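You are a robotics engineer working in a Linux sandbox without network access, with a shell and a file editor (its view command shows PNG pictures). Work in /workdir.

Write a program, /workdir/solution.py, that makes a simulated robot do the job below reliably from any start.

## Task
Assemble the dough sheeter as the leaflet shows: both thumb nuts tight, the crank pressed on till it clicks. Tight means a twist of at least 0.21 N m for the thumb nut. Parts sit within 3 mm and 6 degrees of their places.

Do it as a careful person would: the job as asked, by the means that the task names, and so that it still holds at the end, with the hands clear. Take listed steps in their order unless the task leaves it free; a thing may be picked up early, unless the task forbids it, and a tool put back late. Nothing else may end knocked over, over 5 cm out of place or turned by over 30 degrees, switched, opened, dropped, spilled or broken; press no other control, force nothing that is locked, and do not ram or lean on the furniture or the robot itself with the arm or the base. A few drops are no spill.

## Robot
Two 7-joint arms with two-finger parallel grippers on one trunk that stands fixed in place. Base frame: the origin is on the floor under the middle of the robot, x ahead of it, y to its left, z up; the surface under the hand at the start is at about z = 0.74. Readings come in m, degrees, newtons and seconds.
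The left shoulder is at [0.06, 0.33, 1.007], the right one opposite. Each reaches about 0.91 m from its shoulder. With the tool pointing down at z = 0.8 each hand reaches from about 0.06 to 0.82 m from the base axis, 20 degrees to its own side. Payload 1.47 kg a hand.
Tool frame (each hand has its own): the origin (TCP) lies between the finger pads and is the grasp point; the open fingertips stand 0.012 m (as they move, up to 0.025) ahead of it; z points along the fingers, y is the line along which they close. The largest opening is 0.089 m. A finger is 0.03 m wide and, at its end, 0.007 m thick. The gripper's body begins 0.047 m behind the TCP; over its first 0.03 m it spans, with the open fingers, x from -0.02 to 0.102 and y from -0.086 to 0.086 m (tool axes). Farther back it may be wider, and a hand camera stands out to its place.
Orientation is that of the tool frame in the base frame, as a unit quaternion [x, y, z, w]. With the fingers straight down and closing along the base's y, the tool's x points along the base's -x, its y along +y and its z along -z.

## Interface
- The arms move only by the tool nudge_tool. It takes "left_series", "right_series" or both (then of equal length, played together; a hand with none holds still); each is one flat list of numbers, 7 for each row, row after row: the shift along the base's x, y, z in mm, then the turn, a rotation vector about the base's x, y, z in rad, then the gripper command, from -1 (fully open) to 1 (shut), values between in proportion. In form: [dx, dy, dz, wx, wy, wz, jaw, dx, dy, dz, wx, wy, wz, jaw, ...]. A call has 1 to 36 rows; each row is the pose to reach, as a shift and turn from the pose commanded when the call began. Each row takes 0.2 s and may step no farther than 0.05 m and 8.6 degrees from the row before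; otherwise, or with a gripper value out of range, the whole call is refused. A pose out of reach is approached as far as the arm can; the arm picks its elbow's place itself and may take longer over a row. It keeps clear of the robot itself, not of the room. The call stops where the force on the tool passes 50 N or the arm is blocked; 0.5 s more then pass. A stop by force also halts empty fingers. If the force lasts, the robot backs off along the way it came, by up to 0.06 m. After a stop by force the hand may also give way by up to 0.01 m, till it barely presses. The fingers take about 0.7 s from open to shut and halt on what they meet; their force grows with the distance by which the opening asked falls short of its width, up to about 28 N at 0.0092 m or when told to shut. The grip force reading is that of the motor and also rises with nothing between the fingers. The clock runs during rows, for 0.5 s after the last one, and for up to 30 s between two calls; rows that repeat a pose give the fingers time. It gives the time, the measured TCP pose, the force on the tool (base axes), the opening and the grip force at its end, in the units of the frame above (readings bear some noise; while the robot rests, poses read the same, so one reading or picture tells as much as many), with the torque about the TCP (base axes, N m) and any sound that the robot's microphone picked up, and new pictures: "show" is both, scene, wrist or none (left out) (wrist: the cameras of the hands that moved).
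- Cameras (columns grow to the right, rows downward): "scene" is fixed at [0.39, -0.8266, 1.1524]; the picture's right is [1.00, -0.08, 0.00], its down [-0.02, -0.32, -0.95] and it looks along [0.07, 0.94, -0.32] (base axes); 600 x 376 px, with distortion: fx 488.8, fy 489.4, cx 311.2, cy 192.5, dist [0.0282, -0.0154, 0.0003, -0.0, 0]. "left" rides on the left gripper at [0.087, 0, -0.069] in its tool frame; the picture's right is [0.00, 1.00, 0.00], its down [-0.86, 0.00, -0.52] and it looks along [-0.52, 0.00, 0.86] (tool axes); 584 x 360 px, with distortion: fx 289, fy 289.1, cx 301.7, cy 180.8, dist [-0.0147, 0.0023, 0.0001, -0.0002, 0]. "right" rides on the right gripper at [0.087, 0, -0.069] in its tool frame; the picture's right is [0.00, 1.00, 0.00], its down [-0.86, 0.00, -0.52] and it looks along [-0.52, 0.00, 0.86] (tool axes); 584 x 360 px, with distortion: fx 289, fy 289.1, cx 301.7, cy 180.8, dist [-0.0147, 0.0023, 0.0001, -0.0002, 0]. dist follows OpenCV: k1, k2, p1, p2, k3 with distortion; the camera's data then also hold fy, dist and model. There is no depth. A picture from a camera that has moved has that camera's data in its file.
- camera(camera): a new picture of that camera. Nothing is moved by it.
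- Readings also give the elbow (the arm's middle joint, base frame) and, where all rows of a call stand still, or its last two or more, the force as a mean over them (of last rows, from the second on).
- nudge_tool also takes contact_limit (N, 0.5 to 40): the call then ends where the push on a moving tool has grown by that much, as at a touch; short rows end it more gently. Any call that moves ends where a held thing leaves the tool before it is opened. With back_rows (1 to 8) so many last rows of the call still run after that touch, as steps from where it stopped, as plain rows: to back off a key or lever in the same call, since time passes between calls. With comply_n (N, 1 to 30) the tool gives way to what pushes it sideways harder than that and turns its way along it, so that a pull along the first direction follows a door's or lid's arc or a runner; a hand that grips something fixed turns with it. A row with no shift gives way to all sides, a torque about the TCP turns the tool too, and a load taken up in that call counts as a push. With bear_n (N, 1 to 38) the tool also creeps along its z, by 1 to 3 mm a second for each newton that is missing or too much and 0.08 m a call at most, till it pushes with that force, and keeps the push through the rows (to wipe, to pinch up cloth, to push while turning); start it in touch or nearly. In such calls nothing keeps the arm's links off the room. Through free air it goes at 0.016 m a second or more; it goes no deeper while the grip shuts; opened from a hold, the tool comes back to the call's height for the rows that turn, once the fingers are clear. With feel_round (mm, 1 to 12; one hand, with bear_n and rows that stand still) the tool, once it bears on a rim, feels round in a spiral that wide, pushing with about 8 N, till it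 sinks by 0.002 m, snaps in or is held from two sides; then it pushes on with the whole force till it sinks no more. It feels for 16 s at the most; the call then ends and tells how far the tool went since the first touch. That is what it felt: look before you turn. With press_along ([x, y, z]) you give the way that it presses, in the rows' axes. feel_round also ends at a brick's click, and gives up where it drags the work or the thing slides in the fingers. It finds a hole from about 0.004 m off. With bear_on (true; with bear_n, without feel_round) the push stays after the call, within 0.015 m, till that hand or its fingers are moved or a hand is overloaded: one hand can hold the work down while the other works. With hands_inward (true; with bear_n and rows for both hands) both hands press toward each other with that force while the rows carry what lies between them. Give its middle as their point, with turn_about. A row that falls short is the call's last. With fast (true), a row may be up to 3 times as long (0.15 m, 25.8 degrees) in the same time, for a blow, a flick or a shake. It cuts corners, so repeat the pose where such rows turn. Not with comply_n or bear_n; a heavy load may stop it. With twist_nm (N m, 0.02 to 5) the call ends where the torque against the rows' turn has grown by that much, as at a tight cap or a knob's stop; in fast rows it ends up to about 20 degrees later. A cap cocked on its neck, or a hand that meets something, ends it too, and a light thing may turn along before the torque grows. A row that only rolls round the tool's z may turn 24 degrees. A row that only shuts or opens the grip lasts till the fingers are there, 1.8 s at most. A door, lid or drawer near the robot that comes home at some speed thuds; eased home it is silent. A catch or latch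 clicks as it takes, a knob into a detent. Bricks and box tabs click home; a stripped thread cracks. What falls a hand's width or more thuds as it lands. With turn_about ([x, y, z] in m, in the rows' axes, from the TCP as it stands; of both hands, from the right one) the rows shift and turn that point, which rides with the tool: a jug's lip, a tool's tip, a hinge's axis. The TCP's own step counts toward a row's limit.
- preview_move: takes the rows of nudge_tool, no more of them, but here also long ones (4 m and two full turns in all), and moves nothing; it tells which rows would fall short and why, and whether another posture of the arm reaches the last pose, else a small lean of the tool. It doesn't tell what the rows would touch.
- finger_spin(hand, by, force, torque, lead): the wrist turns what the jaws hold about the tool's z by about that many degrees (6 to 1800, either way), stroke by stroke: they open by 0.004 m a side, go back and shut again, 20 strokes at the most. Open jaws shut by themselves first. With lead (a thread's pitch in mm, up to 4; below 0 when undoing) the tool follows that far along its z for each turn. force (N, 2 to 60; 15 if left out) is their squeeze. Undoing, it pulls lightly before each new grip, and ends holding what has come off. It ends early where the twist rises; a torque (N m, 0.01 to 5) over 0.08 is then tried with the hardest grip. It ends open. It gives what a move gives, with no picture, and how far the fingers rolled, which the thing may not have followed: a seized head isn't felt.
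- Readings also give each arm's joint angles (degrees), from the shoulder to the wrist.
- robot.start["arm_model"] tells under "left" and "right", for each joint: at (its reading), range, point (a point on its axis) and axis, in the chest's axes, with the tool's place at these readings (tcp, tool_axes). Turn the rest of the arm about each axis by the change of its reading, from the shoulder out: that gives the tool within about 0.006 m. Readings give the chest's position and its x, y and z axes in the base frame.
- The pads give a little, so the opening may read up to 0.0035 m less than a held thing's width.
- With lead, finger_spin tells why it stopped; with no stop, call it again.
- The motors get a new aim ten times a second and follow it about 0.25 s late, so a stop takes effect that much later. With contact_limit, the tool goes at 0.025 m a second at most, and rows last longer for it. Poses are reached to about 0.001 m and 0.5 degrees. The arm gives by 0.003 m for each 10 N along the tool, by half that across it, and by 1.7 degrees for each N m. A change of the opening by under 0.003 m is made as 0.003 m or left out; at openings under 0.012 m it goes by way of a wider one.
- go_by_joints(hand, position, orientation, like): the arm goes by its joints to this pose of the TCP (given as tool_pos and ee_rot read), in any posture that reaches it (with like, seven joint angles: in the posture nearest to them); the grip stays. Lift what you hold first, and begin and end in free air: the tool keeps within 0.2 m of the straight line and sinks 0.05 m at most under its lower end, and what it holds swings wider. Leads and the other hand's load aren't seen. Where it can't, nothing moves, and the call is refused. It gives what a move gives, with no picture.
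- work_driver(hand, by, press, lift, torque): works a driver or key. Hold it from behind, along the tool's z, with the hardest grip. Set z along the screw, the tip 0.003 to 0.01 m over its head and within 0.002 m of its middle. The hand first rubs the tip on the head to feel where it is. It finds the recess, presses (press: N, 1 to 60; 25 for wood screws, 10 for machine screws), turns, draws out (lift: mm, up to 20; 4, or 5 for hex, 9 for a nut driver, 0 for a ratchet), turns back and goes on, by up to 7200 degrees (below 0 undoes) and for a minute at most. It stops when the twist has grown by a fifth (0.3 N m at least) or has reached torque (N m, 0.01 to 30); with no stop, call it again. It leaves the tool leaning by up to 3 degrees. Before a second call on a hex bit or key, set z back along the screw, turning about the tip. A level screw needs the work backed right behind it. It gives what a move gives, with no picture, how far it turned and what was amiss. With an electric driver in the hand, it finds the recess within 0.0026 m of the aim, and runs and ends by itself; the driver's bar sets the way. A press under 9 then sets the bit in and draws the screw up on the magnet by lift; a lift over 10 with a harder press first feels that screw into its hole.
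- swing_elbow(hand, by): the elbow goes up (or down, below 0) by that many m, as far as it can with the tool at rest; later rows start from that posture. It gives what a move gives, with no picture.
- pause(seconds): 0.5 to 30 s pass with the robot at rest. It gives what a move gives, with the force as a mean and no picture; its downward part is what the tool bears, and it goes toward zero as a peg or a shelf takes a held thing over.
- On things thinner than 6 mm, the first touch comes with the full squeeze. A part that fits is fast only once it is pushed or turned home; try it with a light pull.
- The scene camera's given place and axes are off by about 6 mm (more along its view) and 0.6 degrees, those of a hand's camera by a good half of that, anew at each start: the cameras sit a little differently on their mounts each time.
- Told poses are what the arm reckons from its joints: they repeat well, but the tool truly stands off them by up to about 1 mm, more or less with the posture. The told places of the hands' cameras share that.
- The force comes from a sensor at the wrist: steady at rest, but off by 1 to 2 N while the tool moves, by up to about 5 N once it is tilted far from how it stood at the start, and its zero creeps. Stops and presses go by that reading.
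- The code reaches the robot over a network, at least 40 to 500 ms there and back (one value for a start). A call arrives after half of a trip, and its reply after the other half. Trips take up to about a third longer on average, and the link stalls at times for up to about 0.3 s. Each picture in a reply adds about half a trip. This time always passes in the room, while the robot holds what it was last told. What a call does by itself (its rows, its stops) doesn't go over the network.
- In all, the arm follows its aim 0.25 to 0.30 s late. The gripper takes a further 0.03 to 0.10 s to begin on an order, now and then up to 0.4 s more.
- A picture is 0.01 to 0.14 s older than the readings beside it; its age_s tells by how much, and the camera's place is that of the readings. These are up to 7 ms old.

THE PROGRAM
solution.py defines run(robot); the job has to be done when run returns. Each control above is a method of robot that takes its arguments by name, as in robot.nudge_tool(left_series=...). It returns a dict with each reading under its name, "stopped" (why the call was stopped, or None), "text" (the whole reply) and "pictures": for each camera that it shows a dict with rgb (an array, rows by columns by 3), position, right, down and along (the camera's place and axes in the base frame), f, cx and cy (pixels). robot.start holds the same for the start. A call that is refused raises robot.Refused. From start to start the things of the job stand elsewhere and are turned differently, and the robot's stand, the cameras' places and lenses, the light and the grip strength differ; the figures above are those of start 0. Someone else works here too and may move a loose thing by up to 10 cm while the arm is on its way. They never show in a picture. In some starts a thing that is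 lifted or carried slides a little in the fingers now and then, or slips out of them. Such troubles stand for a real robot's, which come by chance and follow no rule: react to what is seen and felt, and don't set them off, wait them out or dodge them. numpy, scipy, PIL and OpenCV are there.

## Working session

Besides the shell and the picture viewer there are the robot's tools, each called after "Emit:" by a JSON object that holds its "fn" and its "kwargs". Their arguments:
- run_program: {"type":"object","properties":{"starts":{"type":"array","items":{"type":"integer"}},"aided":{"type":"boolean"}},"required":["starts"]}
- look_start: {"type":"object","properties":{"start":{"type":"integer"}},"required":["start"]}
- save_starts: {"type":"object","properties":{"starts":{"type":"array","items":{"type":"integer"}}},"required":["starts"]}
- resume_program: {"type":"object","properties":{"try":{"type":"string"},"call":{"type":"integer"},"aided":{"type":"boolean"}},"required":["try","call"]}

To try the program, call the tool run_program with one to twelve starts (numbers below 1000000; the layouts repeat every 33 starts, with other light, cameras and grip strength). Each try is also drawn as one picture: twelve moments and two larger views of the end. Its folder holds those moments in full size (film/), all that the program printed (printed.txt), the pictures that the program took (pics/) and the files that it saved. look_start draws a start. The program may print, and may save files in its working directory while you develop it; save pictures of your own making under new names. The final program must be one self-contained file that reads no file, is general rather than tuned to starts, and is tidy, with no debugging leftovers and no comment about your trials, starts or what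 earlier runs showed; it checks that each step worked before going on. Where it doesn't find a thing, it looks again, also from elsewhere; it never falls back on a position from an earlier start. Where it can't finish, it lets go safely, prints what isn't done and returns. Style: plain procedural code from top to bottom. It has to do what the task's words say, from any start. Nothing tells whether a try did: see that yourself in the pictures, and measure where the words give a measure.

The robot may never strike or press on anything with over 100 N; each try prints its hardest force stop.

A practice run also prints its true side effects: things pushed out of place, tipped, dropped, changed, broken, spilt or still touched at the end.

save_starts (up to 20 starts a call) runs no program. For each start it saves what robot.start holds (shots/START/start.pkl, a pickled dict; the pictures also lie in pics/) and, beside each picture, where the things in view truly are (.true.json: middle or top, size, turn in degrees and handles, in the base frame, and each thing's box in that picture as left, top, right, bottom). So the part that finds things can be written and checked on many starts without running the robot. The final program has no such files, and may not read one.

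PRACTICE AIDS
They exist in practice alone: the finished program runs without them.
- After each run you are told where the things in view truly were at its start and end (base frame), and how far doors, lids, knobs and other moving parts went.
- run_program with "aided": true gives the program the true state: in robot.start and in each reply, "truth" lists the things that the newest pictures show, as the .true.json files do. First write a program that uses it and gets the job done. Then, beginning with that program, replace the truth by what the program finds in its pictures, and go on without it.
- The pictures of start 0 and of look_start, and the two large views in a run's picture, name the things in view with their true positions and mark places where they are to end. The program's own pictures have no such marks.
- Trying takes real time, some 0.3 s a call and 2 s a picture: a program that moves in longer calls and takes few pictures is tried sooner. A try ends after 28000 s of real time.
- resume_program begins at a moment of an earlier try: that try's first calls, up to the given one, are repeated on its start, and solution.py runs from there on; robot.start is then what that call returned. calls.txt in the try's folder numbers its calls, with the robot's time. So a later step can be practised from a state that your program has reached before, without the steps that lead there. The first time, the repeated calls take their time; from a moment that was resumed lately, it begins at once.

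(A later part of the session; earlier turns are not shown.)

```bash
cd /workdir/dev; cat geo.py parts.py
```

```text
import functools

import cv2
import numpy as np
from scipy.optimize import least_squares
from scipy.spatial import ConvexHull, cKDTree
from scipy.spatial.transform import Rotation

# ----------------------------------------------------------------------------------------------------------------
# Poses (4 x 4 matrices, lengths in mm)
# ----------------------------------------------------------------------------------------------------------------

X, Y, Z = np.eye(3)


def pose(place=(0, 0, 0), turn=np.eye(3)):
    T = np.eye(4)
    T[:3, :3], T[:3, 3] = turn, place
    return T


def rot(axis, degrees):
    return Rotation.from_rotvec(unit(axis) * np.radians(degrees)).as_matrix()


def unit(v):
    v = np.asarray(v, float)
    return v / np.maximum(np.linalg.norm(v, axis=-1, keepdims=True), 1e-12)


def inverse(T):
    return pose(-T[:3, :3].T @ T[:3, 3], T[:3, :3].T)


def apply(T, points):
    return np.asarray(points, float) @ T[:3, :3].T + T[:3, 3]


def apply_each(poses, points):
    """The points under each of many poses: poses by points by 3."""
    return points @ poses[:, :3, :3].transpose(0, 2, 1) + poses[:, None, :3, 3]


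def shifted(T, by):
    return pose(T[:3, 3] + by, T[:3, :3])


def rotvec(turn):
    return Rotation.from_matrix(turn).as_rotvec()


def twisted(T, twist):
    """T shifted by twist[:3] and turned about its own origin by the rotation vector twist[3:]."""
    return pose(T[:3, 3] + twist[:3], Rotation.from_rotvec(twist[3:]).as_matrix() @ T[:3, :3])


def twist_between(A, B):
    return np.r_[B[:3, 3] - A[:3, 3], rotvec(B[:3, :3] @ A[:3, :3].T)]


def apart(A, B):
    """Distance in mm and angle in degrees between two poses."""
    twist = twist_between(A, B)
    return np.linalg.norm(twist[:3]), np.degrees(np.linalg.norm(twist[3:]))


def swing(a, b):
    """The shortest turn that takes direction a to direction b."""
    a, b = unit(a), unit(b)
    axis = np.cross(a, b)
    if np.linalg.norm(axis) < 1e-8:
        axis = np.cross(a, X if abs(a[0]) < 0.9 else Y)
    return rot(axis, np.degrees(np.arccos(np.clip(a @ b, -1, 1))))


# ----------------------------------------------------------------------------------------------------------------
# Shapes: unions of convex pieces, with points along their edges for fitting them to pictures
# ----------------------------------------------------------------------------------------------------------------

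def box(xs, ys, zs):
    return np.array([(x, y, z) for x in xs for y in ys for z in zs], float)


def circle(radius, z, at=(0, 0), sides=32):
    a = (np.arange(sides) + 0.5) * 2 * np.pi / sides
    return np.c_[at[0] + radius * np.cos(a), at[1] + radius * np.sin(a), np.full(sides, z)]


def lathe(profile, at=(0, 0), sides=32):
    return np.vstack([circle(radius, z, at, sides) for radius, z in profile])


def rectangle(half_x, half_y, z, at=(0, 0)):
    return np.array([(at[0] + i * half_x, at[1] + j * half_y, z) for i, j in ((1, 1), (-1, 1), (-1, -1), (1, -1))])


def along_line(a, b, step):
    count = max(1, round(np.linalg.norm(b - a) / step))
    return a + np.outer((np.arange(count) + 0.5) / count, b - a)


def skin(pieces, step):
    """Points about a step apart on the faces and edges of convex pieces."""
    points = []
    for piece in pieces:
        for a, b, c in piece[ConvexHull(piece).simplices]:
            a, b, c = min(((a, b, c), (b, c, a), (c, a, b)), key=lambda t: np.linalg.norm(t[1] - t[2]))
            for share in np.linspace(0, 1, 2 + int(2 * max(np.linalg.norm(b - a), np.linalg.norm(c - a)) / step)):
                p, q = a + share * (b - a), a + share * (c - a)
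                points.append(np.linspace(p, q, 2 + int(2 * np.linalg.norm(q - p) / step)))
    points = np.vstack([*pieces, *points])
    first = np.unique(np.round(points / step), axis=0, return_index=True)[1]
    return np.vstack([points[first], *[piece for piece in pieces if len(piece) <= 16]])


def depth_outside(shape, points):
    """How far points (in the shape's axes) lie outside it; negative inside."""
    heights = points @ shape["planes"][:, :3].T + shape["planes"][:, 3]
    return np.maximum.reduceat(heights, shape["starts"], axis=1).min(axis=1)


def make_shape(pieces, marks=(), step=2.0):
    """pieces: corner points of convex solids; marks: (closed outline, normal) of rims that lie in a face."""
    planes, starts, edges = [], [], []
    for piece in pieces:
        hull = ConvexHull(piece)
        starts.append(len(planes))
        planes += list(np.unique(hull.equations.round(5) + 0.0, axis=0))
        for i, others in enumerate(hull.neighbors):
            for k, j in enumerate(others):
                n, m = hull.equations[i, :3], hull.equations[j, :3]
                if i < j and n @ m < 0.99999:
                    a, b = piece[np.delete(hull.simplices[i], k)]
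                    edges += [(p, unit(b - a), n, m) for p in along_line(a, b, step)]
    shape = {"planes": np.array(planes), "starts": np.array(starts)}
    edges = np.array(edges)
    point, way, n = edges[:, 0], edges[:, 1], edges[:, 2]
    angles = (np.arange(36) + 0.5) * np.pi / 18
    filled = np.mean([depth_outside(shape, point + 0.2 * (np.cos(a) * n + np.sin(a) * np.cross(way, n))) < 1e-4
                      for a in angles], axis=0)
    rounded = (edges[:, 2] * edges[:, 3]).sum(axis=1) > 0.92
    keep = np.where(rounded, filled < 0.52, (abs(filled - 0.5) > 0.1) & (filled < 0.9))
    twins = cKDTree(point).query_pairs(0.05, output_type="ndarray")
    keep[twins[keep[twins[:, 0]], 1]] = False
    edges, rounded = edges[keep], rounded[keep]
    for outline, normal in marks:
        rim = [(p, unit(b - a), normal, normal) for a, b in zip(outline, np.roll(outline, 1, axis=0))
               for p in along_line(a, b, step)]
        edges, rounded = np.concatenate([edges, rim]), np.r_[rounded, np.zeros(len(rim), bool)]
    corners = np.vstack(pieces)
    corners = corners[ConvexHull(corners).vertices]
    shape.update(edges=edges, rounded=rounded, corners=corners, pieces=pieces, step=step,
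                 radius=np.linalg.norm(corners, axis=1).max())
    return shape


def ray_hits(shape, eye, points):
    """For the rays from eye to points (shape's axes): the share of the way at which each enters each piece."""
    planes, starts = shape["planes"].astype(np.float32), shape["starts"]
    at_eye = (planes[:, :3] @ eye + planes[:, 3] + 0.08).astype(np.float32)
    fall = (eye - points).astype(np.float32) @ planes[:, :3].T
    share = at_eye / np.where(abs(fall) < 1e-6, np.float32(1e-6), fall)
    enter = np.maximum.reduceat(np.where(fall > -1e-6, share, -np.inf), starts, axis=1)
    leave = np.minimum.reduceat(np.where(fall > -1e-6, np.inf, share), starts, axis=1)
    return np.where((enter < leave) & (leave > 0), enter, np.inf)


def hidden(eye, points, bodies):
    """Which points are covered, seen from eye, by the bodies (pairs of shape and pose)."""
    covered = np.zeros(len(points), bool)
    ways = unit(points - eye)
    for shape, T in bodies:
        centre = T[:3, 3] - eye
        near = ~covered & (centre @ centre - (ways @ centre) ** 2 < shape["radius"] ** 2)
        if near.any():
            back = inverse(T)
            covered[near] = ray_hits(shape, apply(back, eye), apply(back, points[near])).min(axis=1) < 1
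    return covered


# ----------------------------------------------------------------------------------------------------------------
# Pictures and the fitting of shapes to their edges
# ----------------------------------------------------------------------------------------------------------------

def make_view(picture):
    """A picture freed of its distortion, with its camera's told pose."""
    K = np.array([[picture["f"], 0, picture["cx"]], [0, picture.get("fy", picture["f"]), picture["cy"]], [0, 0, 1]])
    height, width = picture["rgb"].shape[:2]
    maps = cv2.initUndistortRectifyMap(K, np.array(picture.get("dist", np.zeros(5)), float), None, K,
                                       (width, height), cv2.CV_32FC1)
    image = cv2.remap(picture["rgb"].astype(np.float32), *maps, cv2.INTER_CUBIC, borderMode=cv2.BORDER_REPLICATE)
    axes = Rotation.from_matrix(np.c_[picture["right"], picture["down"], picture["along"]]).as_matrix()
    return {"image": cv2.GaussianBlur(np.clip(image, 0, 255), (0, 0), 0.6), "K": K,
            "eye": pose(1000 * np.array(picture["position"]), axes)}


def project(view, points):
    local = (points - view["eye"][:3, 3]) @ view["eye"][:3, :3]
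    depth = np.maximum(local[..., 2], 1e-3)
    return local[..., :2] / depth[..., None] * view["K"].diagonal()[:2] + view["K"][:2, 2], depth


def rays(view, pixels):
    flat = (np.asarray(pixels, float) - view["K"][:2, 2]) / view["K"].diagonal()[:2]
    return np.concatenate([flat, np.ones_like(flat[..., :1])], axis=-1) @ view["eye"][:3, :3].T


def on_level(view, pixels, z):
    ways, eye = rays(view, pixels), view["eye"][:3, 3]
    return eye + ways * (z - eye[2]) / np.minimum(ways[..., 2:], -1e-3)


def in_picture(view, pixels, rim=4):
    size = np.array(view["image"].shape[1::-1])
    return ((pixels > rim) & (pixels < size - 1 - rim)).all(axis=-1)


def sample(image, pixels):
    pixels = pixels.astype(np.float32)
    return cv2.remap(image, pixels[..., 0], pixels[..., 1], cv2.INTER_LINEAR, borderMode=cv2.BORDER_REPLICATE)


def seen_edges(view, shape, T, others=()):
    """Indices of the shape's edge points that show in the view."""
    eye, edges = view["eye"][:3, 3], shape["edges"]
    to_eye = apply(inverse(T), eye) - edges[:, 0]
    facing = np.einsum("nk,nfk->nf", to_eye, edges[:, 2:]) > 0
    points = apply(T, edges[:, 0])
    pixels, depth = project(view, points)
    good = np.where(shape["rounded"], facing[:, 0] != facing[:, 1], True) & in_picture(view, pixels) & (depth > 20)
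    good &= abs((unit(to_eye) * edges[:, 1]).sum(axis=1)) < 0.95
    index = np.flatnonzero(good)
    index = index[~hidden(eye, points[index], [(shape, T), *others])]
    if "covered" in view:
        column, row = pixels[index].round().astype(int).T
        index = index[~view["covered"][row, column]]
    return index


def edge_offsets(view, shape, T, index, reach):
    """For edge points: their places, the pixels gained per mm of shift, how far the picture's edge is, its worth."""
    points = apply(T, shape["edges"][index, 0])
    pixels, depth = project(view, points)
    tangent = unit(project(view, points + 0.1 * shape["edges"][index, 1] @ T[:3, :3].T)[0] - pixels)
    normal = tangent[:, ::-1] * (-1, 1)
    steps = np.arange(-np.ceil(reach) - 1.5, np.ceil(reach) + 1.6, 0.5)
    line = pixels[:, None] + steps[:, None] * normal[:, None]
    profile = sum(sample(view["image"], line + side * tangent[:, None]) for side in (-1, 0, 1)) / 3
    slope = np.linalg.norm(profile[:, 2:] - profile[:, :-2], axis=2)
    noise = 1.5 + 0.035 * profile[:, 1:-1].mean(axis=2)
    strength = (slope ** 2 / (slope ** 2 + (2 * noise) ** 2))[:, 1:-1]
    peak = (slope[:, 1:-1] >= slope[:, 2:]) & (slope[:, 1:-1] > slope[:, :-2])
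    merit = peak * strength * np.exp(-(steps[2:-2] / reach) ** 2)
    best, each = merit.argmax(axis=1), np.arange(len(index))
    before, top, after = (slope[each, best + k] for k in range(3))
    offset = steps[best + 2] + 0.25 * (after - before) / np.maximum(2 * top - before - after, 1e-6) * peak[each, best]
    scaled = normal * view["K"].diagonal()[:2]
    flat = (pixels - view["K"][:2, 2]) / view["K"].diagonal()[:2]
    gain = np.c_[scaled, -(scaled * flat).sum(axis=1)] / depth[:, None] @ view["eye"][:3, :3].T
    return points, gain, offset, (peak * strength)[each, best]
from geo import *

# ----------------------------------------------------------------------------------------------------------------
# The kit. Each part's axes are those of the frame once it is mounted: x across the rollers, y along them, z up.
# ----------------------------------------------------------------------------------------------------------------

POST_Y, POST_TOP, SILL, STUD_X, STUD_TOP = 85.0, 123.0, 40.0, 20.5, 147.0
SOCKET_X, SOCKET_TOP, BRIDGE_THICK, BOARD_THICK = 59.5, 69.0, 8.0, 12.0
LYING = rot(X, -90)


def frame_shape():
    pieces, marks = [box((-84.3, 84.3), (-107.5, 107.5), (3, 13.8))], []
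    for side in (-1, 1):
        y, x = POST_Y * side, SOCKET_X * side
        pieces.append(box((-28.2, 28.2), (y - 6.5, y + 6.5), (13.8, SILL)))
        for end in (-1, 1):
            pieces.append(box((12.9 * end, 28.2 * end), (y - 6.5, y + 6.5), (SILL, POST_TOP)))
            pieces.append(np.array([(a * end, y + b, c) for b in (-3.6, 3.6)
                                    for a, c in ((28.2, 13.8), (57.7, 13.8), (28.2, 59))]))
        pieces.append(lathe([(2.8, POST_TOP), (2.8, STUD_TOP - 1.5), (2, STUD_TOP - 0.5)], (STUD_X * side, y), 20))
        pieces.append(box((x - 14.8, x + 14.8), (-26.8, 26.8), (13.8, SOCKET_TOP)))
        marks.append((rectangle(8.8, 20.8, SOCKET_TOP, (x, 0)), Z))
    return make_shape(pieces, marks, 3.5)


def bearing_shape(height, groove_above, groove_below):
    top, pieces = height / 2, []
    angles = np.radians(np.linspace(-90, 90, 9))
    for pair in zip(angles[:-1], angles[1:]):
        pieces.append(np.array([(5.3 * np.sin(a), y, z) for a in pair for y in (-11.5, 11.5) for z in (
            top - 5.3 * groove_above * np.cos(a), 5.3 * groove_below * np.cos(a) - top)]))
    for end in (-1, 1):
        pieces.append(box((5.3 * end, 12 * end), (-11.5, 11.5), (-top, top)))
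        pieces += [box((12 * end, 17 * end), (7.4 * side, 11.5 * side), (-top, top)) for side in (-1, 1)]
    return make_shape(pieces, (), 2.0)


def roller_shape(with_pin):
    profiles = [[(18, -58.8), (18, 58.8)], [(7, -70), (7, 70)], [(4.2, -106 if with_pin else -100), (4.2, 100)]]
    profiles += [[(3, -121.5), (3, -106)]] * with_pin
    return make_shape([lathe(p, sides=40 if p[0][0] > 10 else 20) @ LYING.T for p in profiles], (), 4.0)


def plate_shape():
    walls = [box((-34.8, 34.8), (55.8 * side, 59.7 * side), (4.3, 21.3)) for side in (-1, 1)]
    return make_shape([box((-34.8, 34.8), (-59.7, 59.7), (0, 4.3)), box((-8, 8), (-20, 20), (-14, 0)), *walls], (), 3.5)


def bridge_shape():
    pieces = [box((-23, 23), (-70, 70), (0, BRIDGE_THICK)), lathe([(23, BRIDGE_THICK), (23, 20.8)], sides=40)]
    marks = [(circle(18.7, 20.8, sides=40), Z)]
    for side in (-1, 1):
        pieces.append(box((-29, 29), (70 * side, 100 * side), (0, BRIDGE_THICK)))
        marks.append((circle(3.7, BRIDGE_THICK, (STUD_X * side, POST_Y * side), 16), Z))
    return make_shape(pieces, marks, 3.5)


def nut_shape():
    pieces = [lathe([(13.6, -3.2), (13.6, 8)]), lathe([(7.9, -8.5), (7.9, -3.2)], sides=24)]
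    return make_shape(pieces, [(circle(3.2, 8, sides=12), Z), (circle(3.2, -8.5, sides=12), -Z)], 2.5)


def duster_shape():
    return make_shape([lathe([(18, -28.5), (18, 14.7)]), lathe([(18.7, 14.7), (18.7, 23.7), (14.2, 28.2)])], (), 3.5)


def crank_shape():
    """The origin is the mouth of the bore; the arm hangs down."""
    grip = lathe([(8, -70), (11, -66.5), (11, -26), (8, -22.5)], (0, 55)) @ LYING.T
    pieces = [lathe([(11, -23.7), (11, 0)]) @ LYING.T, box((-6.3, 6.3), (-22.5, -12.3), (-60, 0)), grip]
    return make_shape(pieces, [(circle(4.2, 0, sides=12) @ LYING.T, Y)], 2.5)


def board_shape():
    """The board that the frame is fixed to, with the wooden rests for rollers, bridge and plates."""
    pieces = [box((-180, 130), (-420, 420), (-BOARD_THICK, 0))]
    pieces += [box((x - 11, x + 11), (y - 5, y + 5), (0, 29)) for x in (19, 89) for y in (198, 362)]
    pieces += [box((71, 115), (y - 4, y + 4), (0, 8)) for y in (-350, -250)]
    pieces += [box((x - 15, x + 15), (-367, -313), (0, 16)) for x in (0, -105)]
    return make_shape(pieces, (), 6.0)


def leaflet_shape():
    """The origin is the middle of the lower edge."""
    sheet = box((0, 3), (-210, 210), (0, 297)) @ rot(Y, 27).T
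    border = np.array([(0, y, z) for y, z in ((-200, 10), (200, 10), (200, 287), (-200, 287))]) @ rot(Y, 27).T
    return make_shape([sheet + 1.5 * Z, box((3, 193), (-210, 210), (0, 2))], [(border + 1.5 * Z, rot(Y, 27) @ -X)], 8.0)


SHAPES = {
    "frame": frame_shape(), "bottom bearing": bearing_shape(18, 1, 0), "middle bearing": bearing_shape(40, 1, 1),
    "top bearing": bearing_shape(25, 0, 1), "white roller": roller_shape(False), "steel roller": roller_shape(True),
    "feed plate": plate_shape(), "top bridge": bridge_shape(), "thumb nut": nut_shape(),
    "flour duster": duster_shape(), "crank handle": crank_shape(),
    "column": make_shape([lathe([(62, 0), (62, 330)], sides=12)], (), 50.0),
    "board": board_shape(), "leaflet": leaflet_shape(),
}
SHAPES = {name: shape | {"name": name} for name, shape in SHAPES.items()}
# The colours of each shape's pieces; the last one goes for the rest.
PAINT = {
    "frame": ["blue"], "bottom bearing": ["brass"], "middle bearing": ["white"], "top bearing": ["dark"],
    "white roller": ["white", "steel"], "steel roller": ["steel"], "feed plate": ["steel"], "top bridge": ["blue"],
    "thumb nut": ["dark"], "flour duster": ["flour", "steel"], "crank handle": ["steel", "steel", "red"],
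    "column": ["white"], "board": ["wood"], "leaflet": ["print"],
}
# The directions that can point down when a part lies on a flat top.
RESTS = {name: [-Z] for name in SHAPES} | {name: [-Z, Z, X, -X, Y, -Y] for name in SHAPES if "bearing" in name} | {
    "thumb nut": [-Z, Z, X], "flour duster": [-Z, Z, X], "crank handle": [X, -X], "feed plate": [-Z, Z]}
# Turns after which a part looks nearly the same.
LOOKALIKES = {"bottom bearing": [pose(turn=rot(X, 180))], "top bearing": [pose(turn=rot(X, 180))],
              "thumb nut": [pose((0, 0, z), rot(X, 180)) for z in (0, 4.8)], "steel roller": [pose(turn=rot(Z, 180))],
              "flour duster": [pose((0, 0, z), rot(X, 180)) for z in (0, -13.8)]}

# ----------------------------------------------------------------------------------------------------------------
# The hand, in tool axes
# ----------------------------------------------------------------------------------------------------------------

OPEN, PAD_HALF, PAD_LENGTH = 89.0, 15.5, 38.0
CAMERA = pose((87, 0, -69), np.c_[Y, unit((-0.8554, 0, -0.518)), unit((-0.518, 0, 0.8554))])
DOWN = np.diag([-1.0, 1.0, -1.0])


def fingertip(opening):
    """How far the fingertips stand ahead of the TCP."""
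    return 55 * np.sqrt(1 - (0.6448 - (OPEN - opening) / 110) ** 2) - 30


def finger_pieces(opening):
    y, tip, pieces = opening / 2, fingertip(opening), []
    for side in (-1, 1):
        pieces.append(box((-PAD_HALF, PAD_HALF), (y * side, (y + 7) * side), (tip - PAD_LENGTH, tip)))
        pieces.append(box((-9, 9), ((y + 6) * side, (y + 13) * side), (tip - 40, tip - 10)))
        pieces.append(np.array([(x, b * side, c) for x in (-14, 14) for b, c in (
            (y + 2, tip - 38), (y + 17, tip - 38), (y + 17, tip - 50), (28, -72), (13, -72))]))
        pieces.append(np.array([(x, b * side, c) for x in (-8, 8) for b, c in (
            (y + 15, tip - 39), (y + 42, tip - 64), (y + 42, tip - 80), (40, -88), (y + 10, tip - 50))]))
    return pieces


BODY_PIECES = [
    np.vstack([rectangle(22, 45, -47), rectangle(33, 50, -90), rectangle(38, 48, -155)]),
    box((-58, -30), (-17, 17), (-120, -82)),
    np.array([(x, y, z) for y in (-13, 13) for x, z in ((98, -65), (112, -85), (90, -99), (72, -78))]),
    np.array([(x, y, z) for y in (-6, 6) for x, z in ((80, -84), (86, -95), (35, -114), (35, -128))]),
    lathe([(42, -155), (52, -170), (55, -295)], sides=10),
]


@functools.cache
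def finger_points(opening):
    pieces = finger_pieces(opening)
    return np.vstack([skin(pieces[0::4], 3.5), skin([p for k, p in enumerate(pieces) if k % 4], 6.0)])


BODY_POINTS = np.vstack([skin(BODY_PIECES[:-1], 9.0), skin(BODY_PIECES[-1:], 18.0)])
HAND_OUTLINE = np.vstack([*finger_pieces(OPEN), *BODY_PIECES])
HAND_OUTLINE = HAND_OUTLINE[ConvexHull(HAND_OUTLINE).vertices]
```

```bash
cd /workdir/dev; cat arm.py fit.py room.py
```

```text
from parts import *

# ----------------------------------------------------------------------------------------------------------------
# The arms: readings, kinematics and moves
# ----------------------------------------------------------------------------------------------------------------

HANDS, SIDES = ("left", "right"), {"left": 1, "right": -1}
arms = {}
world = {}


def note(reply):
    for hand, arm in arms.items():
        arm["tool"] = pose(1000 * np.array(reply[hand + "_tool_pos"]),
                           Rotation.from_quat(reply[hand + "_ee_rot"]).as_matrix())
        arm["opening"] = 1000 * reply[hand + "_grip_width"]
        arm["force"] = np.array(reply[hand + "_force"])
        arm["elbow"] = 1000 * np.array(reply[hand + "_elbow"])
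        arm["joints"] = np.array(reply[hand + "_joint angles"])
    return reply


def set_up_arms(robot):
    world["robot"] = robot
    chest = pose(1000 * np.array(robot.start["chest position"]), np.array(robot.start["chest axes"]).T)
    for hand in HANDS:
        model = robot.start["arm_model"][hand]
        tool_axes = Rotation.from_matrix(np.array(model["tool_axes"]).T).as_matrix()
        arms[hand] = {"at": np.array(model["at"]), "range": np.array(model["range"]),
                      "points": apply(chest, 1000 * np.array(model["point"])),
                      "axes": unit(model["axis"]) @ chest[:3, :3].T,
                      "tool at": chest @ pose(1000 * np.array(model["tcp"]), tool_axes),
                      "mount": np.eye(4), "held": None}
    note(robot.start)
    for arm in arms.values():
        arm["aim"], arm["asked"] = arm["tool"], arm["opening"]


def forward(arm, joints):
    """Tool turns and places, and the joints' axes and points, for rows of joint angles."""
    turn, place = np.tile(np.eye(3), (len(joints), 1, 1)), np.zeros((len(joints), 3))
    axes, points = [], []
    for angle, axis, point in zip(np.radians(joints - arm["at"]).T, arm["axes"], arm["points"]):
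        axes.append(turn @ axis)
        points.append(turn @ point + place)
        cross = np.cross(np.eye(3), axis)
        turn = turn @ (np.eye(3) + np.sin(angle)[:, None, None] * cross
                       + (1 - np.cos(angle))[:, None, None] * (cross @ cross))
        place = points[-1] - turn @ point
    return (turn @ arm["tool at"][:3, :3], turn @ arm["tool at"][:3, 3] + place,
            np.stack(axes, axis=1), np.stack(points, axis=1))


def postures(hand, tools):
    """Elbow-up joint angles for tool poses, and their ease: about the degrees left to the nearest limit."""
    arm, tools = arms[hand], np.asarray(tools).reshape(-1, 4, 4)
    wrist = tools[:, :3, 3] - 245 * tools[:, :3, 2] - arm["points"][0]
    joints = np.tile([0.0, 0, 0, 100, 0, 75, 0], (len(tools), 1))
    joints[:, 0] = np.degrees(np.arctan2(wrist[:, 1], wrist[:, 0])) * arm["axes"][0, 2]
    turn, _, axes, _ = forward(arm, joints)
    joints[:, 6] = np.degrees(np.arctan2((np.cross(turn[:, :, 1], tools[:, :3, 1]) * axes[:, 6]).sum(axis=1),
                                         (turn[:, :, 1] * tools[:, :3, 1]).sum(axis=1)))
    for _ in range(22):
        turn, place, axes, points = forward(arm, joints)
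        miss = np.c_[(tools[:, :3, 3] - place) / 300, rotvec(tools[:, :3, :3] @ turn.transpose(0, 2, 1))]
        jacobian = np.concatenate([np.cross(axes, place[:, None] - points) / 300, axes], axis=2)
        jacobian[:, 2] = 0
        step = jacobian @ np.linalg.solve(jacobian.transpose(0, 2, 1) @ jacobian + 0.002 * np.eye(6), miss[..., None])
        joints += np.degrees(step[..., 0] / np.maximum(1, abs(step).max(axis=1) / 0.4))
    joints[:, 6] = (joints[:, 6] + 180) % 360 - 180
    low, high = arm["range"].T.copy()
    low[3], high[3], low[4], high[4], low[5], high[5] = 28, 168, -100, 100, 2, 165
    ease = np.minimum(joints - low, high - joints).min(axis=1)
    return joints, np.where(np.linalg.norm(miss, axis=1) < 0.005, ease, -90)


def line(start, end, step=35.0, turn_step=8.0):
    """Poses in even steps from start (left out) to end."""
    distance, angle = apart(start, end)
    count = int(max(1, np.ceil(distance / step), np.ceil(angle / turn_step)))
    return [twisted(start, twist_between(start, end) * k / count) for k in range(1, count + 1)]


def rows_for(hand, path):
    arm = arms[hand]
    jaw = float(np.clip(1 - 2 * arm["asked"] / OPEN, -1, 1))
    return [float(value) for T in path for value in (*twist_between(arm["aim"], T), jaw)]


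def play(hand, path, **options):
    """Sends the hand along a list of poses; returns the last reply, which tells of any stop."""
    arm, first = arms[hand], 0
    while first < len(path):
        part, start = path[first:first + 36], arm["aim"]
        swept = np.cumsum([apart(a, b)[1] for a, b in zip([start] + part, part)])
        part = part[:np.count_nonzero(swept < 170)]
        reply = note(world["robot"].nudge_tool(**{hand + "_series": rows_for(hand, part)}, **options))
        arm["aim"], first = part[-1], first + len(part)
        if "on the row's line" in reply["text"]:
            way = unit(part[-1][:3, 3] - start[:3, 3])
            arm["aim"] = shifted(part[-1], way * (way @ (arm["tool"][:3, 3] - part[-1][:3, 3])))
        elif reply["stopped"]:
            arm["aim"] = arm["tool"]
        if reply["stopped"]:
            break
    return reply


def move(hand, to, step=35.0, rest=0, **options):
    return play(hand, line(arms[hand]["aim"], to, step) + [to] * rest, **options)


def set_jaws(hand, opening):
    arms[hand]["asked"] = opening
    return play(hand, [arms[hand]["aim"]] * 2)


def heading(hand, T, last_joint):
    """The direction in which the camera stands off the TCP, in degrees, counting whole turns as the wrist does."""
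    arm = arms[hand]
    outward = T[:3, 3] - 245 * T[:3, 2] - arm["points"][0]
    side = swing(T[:3, 2], -Z) @ T[:3, 0]
    rough = np.degrees(np.arctan2(outward[1], outward[0])) - last_joint * arm["axes"][6] @ arm["tool at"][:3, 2]
    return rough + (np.degrees(np.arctan2(side[1], side[0])) - rough + 180) % 360 - 180


def route(hand, start, end, step=30.0):
    """Poses from start to end along which the wrist rolls the way round that its last joint allows."""
    lean, end_lean = (rotvec(swing(-Z, T[:3, 2])) for T in (start, end))
    level = swing(start[:3, 2], -Z) @ start[:3, :3]
    roll = heading(hand, end, postures(hand, end)[0][0, 6]) - heading(hand, start, arms[hand]["joints"][6])
    shift, turn = end[:3, 3] - start[:3, 3], abs(roll) + np.degrees(np.linalg.norm(end_lean - lean))
    count = int(max(1, np.ceil(np.linalg.norm(shift) / step), np.ceil(turn / 8)))
    return [pose(start[:3, 3] + share * shift,
                 Rotation.from_rotvec(lean + share * (end_lean - lean)).as_matrix() @ rot(Z, share * roll) @ level)
            for share in np.linspace(0, 1, count + 1)]


def look(hand):
    arm = arms[hand]
    view = make_view(world["robot"].camera(camera=hand)["pictures"][hand])
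    told = arm["tool"] @ CAMERA
    view.update(hand=hand, told=told, eye=told @ arm["mount"], tool=arm["tool"], opening=arm["opening"])
    view["covered"] = finger_mask(view)
    return view


def finger_mask(view):
    mask = np.zeros(view["image"].shape[:2], np.uint8)
    for piece in finger_pieces(view["opening"]):
        pixels = np.clip(project(view, apply(view["tool"], piece))[0], -3000, 3000)
        cv2.fillConvexPoly(mask, cv2.convexHull(pixels.round().astype(np.int32)), 1)
    return cv2.dilate(mask, np.ones((7, 7))) > 0
from arm import *

# ----------------------------------------------------------------------------------------------------------------
# Fitting poses to pictures
# ----------------------------------------------------------------------------------------------------------------


def spread(mm, degrees):
    """The weight of a belief in a pose that is good to so many mm and degrees (one figure or one for each axis)."""
    return np.diag(1 / np.r_[np.ones(3) * mm, np.ones(3) * np.radians(degrees)] ** 2)


def edge_terms(view, shape, T, index, reach):
    points, gain, offset, strength = edge_offsets(view, shape, T, index, reach)
    return points, gain, offset, strength / (1 + (2.5 * offset / reach) ** 2) ** 2


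def fit(shape, T, views, reaches, belief, others=()):
    """Moves a shape from pose T till its edges lie on those of the views. Returns the pose and the share that do."""
    start, share = T, 0.0
    for k, reach in enumerate(reaches):
        if k % 2 == 0:
            seen = [(view, index) for view in views if len(index := seen_edges(view, shape, T, others)) > 4]
        if not seen:
            return T, 0.0
        H, b, found = belief.copy(), -belief @ twist_between(start, T), []
        for view, index in seen:
            points, gain, offset, weight = edge_terms(view, shape, T, index, reach)
            J = np.c_[gain, np.cross(points - T[:3, 3], gain)]
            H, b = H + J.T @ (J * weight[:, None]) / reach, b + J.T @ (weight * offset) / reach
            found.append(weight)
        T, share = twisted(T, np.linalg.solve(H, b)), np.concatenate(found).mean()
    return T, share


def calibrate(hand, views, sightings):
    """Finds how the hand's camera really sits on its mount, and the frame's pose, from where each view shows it."""
    shape, count, start = SHAPES["frame"], len(views), sightings[0]
    mount, frame = np.zeros(6), pose(start[:3, 3], swing(start[:3, 2], Z) @ start[:3, :3])
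    slips = np.array([twist_between(view["told"], frame @ inverse(T) @ view["eye"]) for view, T in zip(views, sightings)])
    beliefs = [spread((3, 3, 6), 0.5), spread(20, (0.1, 0.1, 5))] + [spread(0.4, 0.08)] * count
    start = frame
    for reach in (4, 4, 3, 3, 2, 2, 1.5, 1.5):
        H, b = np.zeros((12 + 6 * count,) * 2), np.zeros(12 + 6 * count)
        for k, (belief, value) in enumerate(zip(beliefs, [mount, twist_between(start, frame), *slips])):
            H[6 * k:6 * k + 6, 6 * k:6 * k + 6], b[6 * k:6 * k + 6] = belief, -belief @ value
        for k, view in enumerate(views):
            view["eye"] = twisted(view["told"] @ twisted(np.eye(4), mount), slips[k])
            points, gain, offset, weight = edge_terms(view, shape, frame, seen_edges(view, shape, frame), reach)
            lever, axes = np.cross(points - view["eye"][:3, 3], gain), view["told"][:3, :3]
            J = np.c_[-gain @ axes, -lever @ axes, gain, np.cross(points - frame[:3, 3], gain), -gain, -lever]
            columns = np.r_[:12, 12 + 6 * k:18 + 6 * k]
            H[np.ix_(columns, columns)] += J.T @ (J * weight[:, None]) / reach ** 2
            b[columns] += J.T @ (weight * offset) / reach ** 2
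        step = np.linalg.solve(H, b)
        mount, frame, slips = mount + step[:6], twisted(frame, step[6:12]), slips + step[12:].reshape(count, 6)
    arms[hand]["mount"] = twisted(np.eye(4), mount)
    for view in views:
        view["eye"] = view["told"] @ arms[hand]["mount"]
    return frame, abs(slips * (1, 1, 1, 250, 250, 250)).max()


def looking_at(target, turn, pitch, distance):
    """The tool pose whose camera looks at a point: turned about z from straight ahead, pitched up from straight down."""
    axes = rot(Z, turn) @ rot(Y, 31.2 - pitch) @ DOWN
    return pose(target - axes @ (CAMERA[:3, 3] + distance * CAMERA[:3, 2]), axes)
from fit import *

# ----------------------------------------------------------------------------------------------------------------
# The room: what stands where, how high it is, and the way over it
# ----------------------------------------------------------------------------------------------------------------

TABLE, MAP_CORNER, MAP_SIZE = 740.0, np.array([-100, -850]), np.array([1400, 1700])
WALL_Y = 620.0
things = []


def board_level():
    return world["frame"][2, 3] if "frame" in world else TABLE + BOARD_THICK


def wall():
    """The y of the wall at the table's left end."""
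    return world["frame"][1, 3] + WALL_Y if "frame" in world else 550


def pose_of(thing):
    return world["frame"] @ thing["seat"] if thing["state"] == "mounted" else thing["pose"]


def bodies(*left_out):
    """Shapes and poses of all that is known to stand in the room."""
    known = [(SHAPES["column"], pose((*arm["points"][0, :2], TABLE))) for arm in arms.values()]
    known += [(SHAPES[name], world[key]) for name, key in (("board", "frame"), ("frame", "frame"),
                                                          ("leaflet", "leaflet")) if key in world]
    return known + [(SHAPES[thing["name"]], pose_of(thing)) for thing in things
                    if thing["state"] != "held" and not any(thing is other for other in left_out)]


def relief(known):
    """Maps of the heights in the room, one cell for each mm, with all things made wider by so many mm."""
    heights = np.full(MAP_SIZE, board_level() - BOARD_THICK, np.float32)
    for shape, T in known:
        for piece, planes in zip(shape["pieces"], np.split(shape["planes"], shape["starts"][1:])):
            corners = apply(T, piece)[:, :2] - MAP_CORNER
            low, high = (np.clip(v, 0, MAP_SIZE).astype(int) for v in (corners.min(axis=0), corners.max(axis=0) + 2))
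            x, y = (np.arange(low[k], high[k]) + MAP_CORNER[k] - T[k, 3] for k in (0, 1))
            normals = planes[:, :3] @ T[:3, :3].T
            upward = np.where(abs(normals[:, 2]) < 1e-5, 1e-5, normals[:, 2])
            z = T[2, 3] - (planes[:, 3] + x[:, None, None] * normals[:, 0] + y[:, None] * normals[:, 1]) / upward
            top, bottom = z[..., upward > 0].min(axis=2), z[..., upward < 0].max(axis=2)
            cells = heights[low[0]:high[0], low[1]:high[1]]
            cells[:] = np.where(bottom <= top, np.maximum(cells, top), cells)
    maps = {0: heights}
    for width, before in ((1, 0), (3, 1), (6, 3)):
        maps[width] = cv2.dilate(maps[before], cv2.getStructuringElement(cv2.MORPH_ELLIPSE,
                                                                        (2 * (width - before) + 1,) * 2))
    maps[18] = cv2.dilate(maps[6], np.ones((23, 23)))
    return maps


def height_at(heights, points):
    i, j = (np.clip(points[..., k] - (MAP_CORNER[k] - 0.5), 0, MAP_SIZE[k] - 1).astype(np.int32) for k in (0, 1))
    return heights.ravel()[i * MAP_SIZE[1] + j]


def headroom(heights, poses, points):
    """For each pose: the least height of the points, which ride with it, over the map."""
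    poses, least = np.asarray(poses, np.float32).reshape(-1, 4, 4), [np.zeros(0)]
    for first in range(0, len(poses), 100):
        placed = apply_each(poses[first:first + 100], points.astype(np.float32))
        least.append((placed[..., 2] - height_at(heights, placed)).min(axis=1))
    return np.concatenate(least)


@functools.cache
def hand_cloud(openings):
    """Points on the hand as its fingers go between two openings: a few corners, the fingers, and the body."""
    corners = np.vstack([*finger_pieces(openings[0])[0::4], *finger_pieces(openings[1])[3::4], *BODY_PIECES[:3]])
    return corners, np.vstack([finger_points(opening) for opening in openings]), BODY_POINTS


def lifts_needed(maps, tools, openings, most):
    """How far the hand must be raised from each pose to clear the room by a small, a fair and a wide margin."""
    corners, fingers, body = hand_cloud(tuple(round(opening) for opening in openings))
    lifts, free = np.full((len(tools), 3), np.inf), np.flatnonzero(headroom(maps[1], tools, corners) > 1.2 - most)
    for k, (finger_gap, body_gap) in enumerate(((1, 3), (3, 6), (6, 18))):
        need = np.maximum(1.2 - headroom(maps[finger_gap], tools[free], fingers),
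                          min(body_gap, 8) - headroom(maps[body_gap], tools[free], body))
        free, need = free[need <= most], need[need <= most]
        lifts[free, k] = np.maximum(need, 0)
    return lifts


def reach(hand, tools):
    """Joint angles and ease for tool poses; no ease near the wall or far over on the other hand's side."""
    tools = np.asarray(tools).reshape(-1, 4, 4)
    y, (joints, ease) = apply_each(tools, HAND_OUTLINE)[..., 1], postures(hand, tools)
    return joints, np.where((y.max(axis=1) < wall() - 30) & ((y * SIDES[hand]).min(axis=1) > -330), ease, -90)


def safe_heights():
    """The map for moves in free air, which leaves room for loose things wherever they may have been put."""
    return np.maximum(relief(bodies())[18], board_level() + 55)


def hand_points(hand):
    arm = arms[hand]
    points = [finger_points(round(arm["opening"])), finger_points(round(max(arm["asked"], arm["opening"]))),
              BODY_POINTS]
    if arm["held"]:
        points.append(apply(arm["in hand"], SHAPES[arm["held"]["name"]]["edges"][:, 0]))
    return np.vstack(points)


def eased(values, slope):
    """The least values that are no lower than these and change by no more than the slope from one to the next."""
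    index = np.arange(len(values))
    return (values - slope * abs(index[:, None] - index)).max(axis=1)


def way_over(hand, to):
    """Poses that lead up, over all that is in the way, and down to a pose."""
    start = arms[hand]["aim"]
    across = np.array(route(hand, start, to))
    across[1:-1, 1, 3] -= eased(apply_each(across, HAND_OUTLINE)[..., 1].max(axis=1) - (wall() - 30), 12)[1:-1].clip(0)
    z = across[:, 2, 3] + np.maximum(0, 12 - headroom(safe_heights(), across, hand_points(hand)))
    z = np.max([z, np.r_[z[1:], z[-1]], np.r_[z[0], z[:-1]]], axis=0)
    z = np.minimum(np.maximum.accumulate(z), np.maximum.accumulate(z[::-1])[::-1])
    across[:, 2, 3] = eased(z, 30)
    rise = line(start, across[0]) * bool(across[0, 2, 3] > start[2, 3] + 1)
    fall = line(across[-1], to) * bool(across[-1, 2, 3] > to[2, 3] + 1)
    return rise, list(across), fall


def falls_short(hand, path):
    path = [path[k] for k in np.unique(np.linspace(0, len(path) - 1, 30).astype(int))]
    swept = np.cumsum([apart(a, b)[1] for a, b in zip([arms[hand]["aim"]] + path, path)])
    rows = rows_for(hand, path[:np.count_nonzero(swept < 170)])
    return "fall short" in world["robot"].preview_move(**{hand + "_series": rows})["text"]


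def straighten(hand):
    """Brings the arm back to its elbow-up posture, with the hand upright and high above where it is."""
    arm = arms[hand]
    outward = arm["tool"][:2, 3] - arm["points"][0, :2]
    place = arm["points"][0, :2] + unit(outward) * np.clip(np.linalg.norm(outward), 300, 480)
    place[1] = min(place[1], wall() - 280)
    move(hand, shifted(arm["aim"], Z * max(0, 1080 - arm["aim"][2, 3])))
    move(hand, shifted(arm["aim"], Y * min(0, wall() - 280 - arm["aim"][1, 3])))
    to = pose((*place, 1100), rot(Z, np.degrees(np.arctan2(outward[1], outward[0])) + 180) @ DOWN)
    try:
        note(world["robot"].go_by_joints(hand=hand, position=list(to[:3, 3] / 1000),
                                         orientation=list(Rotation.from_matrix(to[:3, :3]).as_quat()),
                                         like=list(postures(hand, to)[0][0])))
    except world["robot"].Refused:
        pass
    arm["aim"] = arm["tool"]


def raise_elbow(hand):
    """Swings the elbow back over the line from shoulder to wrist, where it has drifted to one side."""
    arm = arms[hand]
    outward = arm["tool"][:3, 3] - 245 * arm["tool"][:3, 2] - arm["points"][0]
    if abs(unit(np.cross(outward, Z)) @ (arm["elbow"] - arm["points"][0])) > 70:
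        try:
            note(world["robot"].swing_elbow(hand=hand, by=0.15))
        except world["robot"].Refused:
            pass


def travel(hand, to, rest=1):
    """Takes the hand, and what it holds, through free air to a pose. Tells whether it got there."""
    arm = arms[hand]
    raise_elbow(hand)
    for attempt in range(2):
        rise, across, fall = way_over(hand, to)
        joints, ease = postures(hand, arm["aim"])
        contorted = ease[0] > 0 and abs(joints[0] - arm["joints"])[[1, 3, 5]].max() > 45
        if attempt == 0 and (contorted or falls_short(hand, rise + across + fall)):
            straighten(hand)
            continue
        reply = play(hand, rise + across + [across[-1]] * (1 if fall else rest))
        if fall and not reply["stopped"] and apart(arm["aim"], arm["tool"])[0] < 8:
            reply = play(hand, fall + [to] * rest, contact_limit=8)
        distance, angle = apart(to, arm["tool"])
        arm["aim"] = twisted(arm["aim"], twist_between(arm["aim"], arm["tool"]) * (1 if distance > 3 else 0.25))
        if reply["stopped"]:
            return False
        if distance < 3 and angle < 1.5:
            return True
        if distance < 8 and angle < 4:
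            return not move(hand, to, rest=1)["stopped"]
    return False


def park(hand):
    to = pose((330, min(480 * SIDES[hand], wall() - 190), 1090), rot(Z, 180) @ DOWN)
    return apart(to, arms[hand]["tool"])[0] < 20 or travel(hand, to, rest=0)


def take_turn(hand):
    """Gets the other hand out of this one's way."""
    park(HANDS[hand == "left"])
    world["turn"] = hand


def look_at(hand, target, distance, pitch, earlier=(), left_out=()):
    """A picture of a point, from where the hand gets to easily and at an angle to the earlier views; or None."""
    arm, known = arms[hand], bodies(*left_out)
    choices = np.array([(turn, pitch + tip, distance + extra) for turn in range(0, 360, 15)
                        for tip in (-30, -15, 0, 15) for extra in (0, 40, 90)])
    tools = np.array([looking_at(target, *choice) for choice in choices])
    joints, ease = reach(hand, tools)
    eyes = (tools @ CAMERA)[:, :3, 3]
    cost = (abs(joints[:, 6] - arm["joints"][6]) / 150 + abs(choices[:, 1] - pitch) / 20
            + (choices[:, 2] - distance) / 40 + np.maximum(0, 30 - ease) / 15)
    for view in earlier:
        angle = np.degrees(np.arccos(np.clip(unit(eyes - target) @ unit(view["eye"][:3, 3] - target), -1, 1)))
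        cost += np.maximum(0, 48 - angle) / 6
    usable = np.flatnonzero(ease > 10)
    usable = usable[headroom(safe_heights(), tools[usable], np.vstack([finger_points(89), BODY_POINTS])) > 12]
    around = target + box((-12, 12), (-12, 12), (0, 15))
    cost[usable] += [8 * hidden(eyes[k], around, known).mean() for k in usable] if left_out else 0
    arm["asked"] = arm["asked"] if arm["held"] else OPEN
    for k in usable[np.argsort(cost[usable])][:3]:
        if travel(hand, tools[k], rest=2):
            return look(hand)
    return None
```

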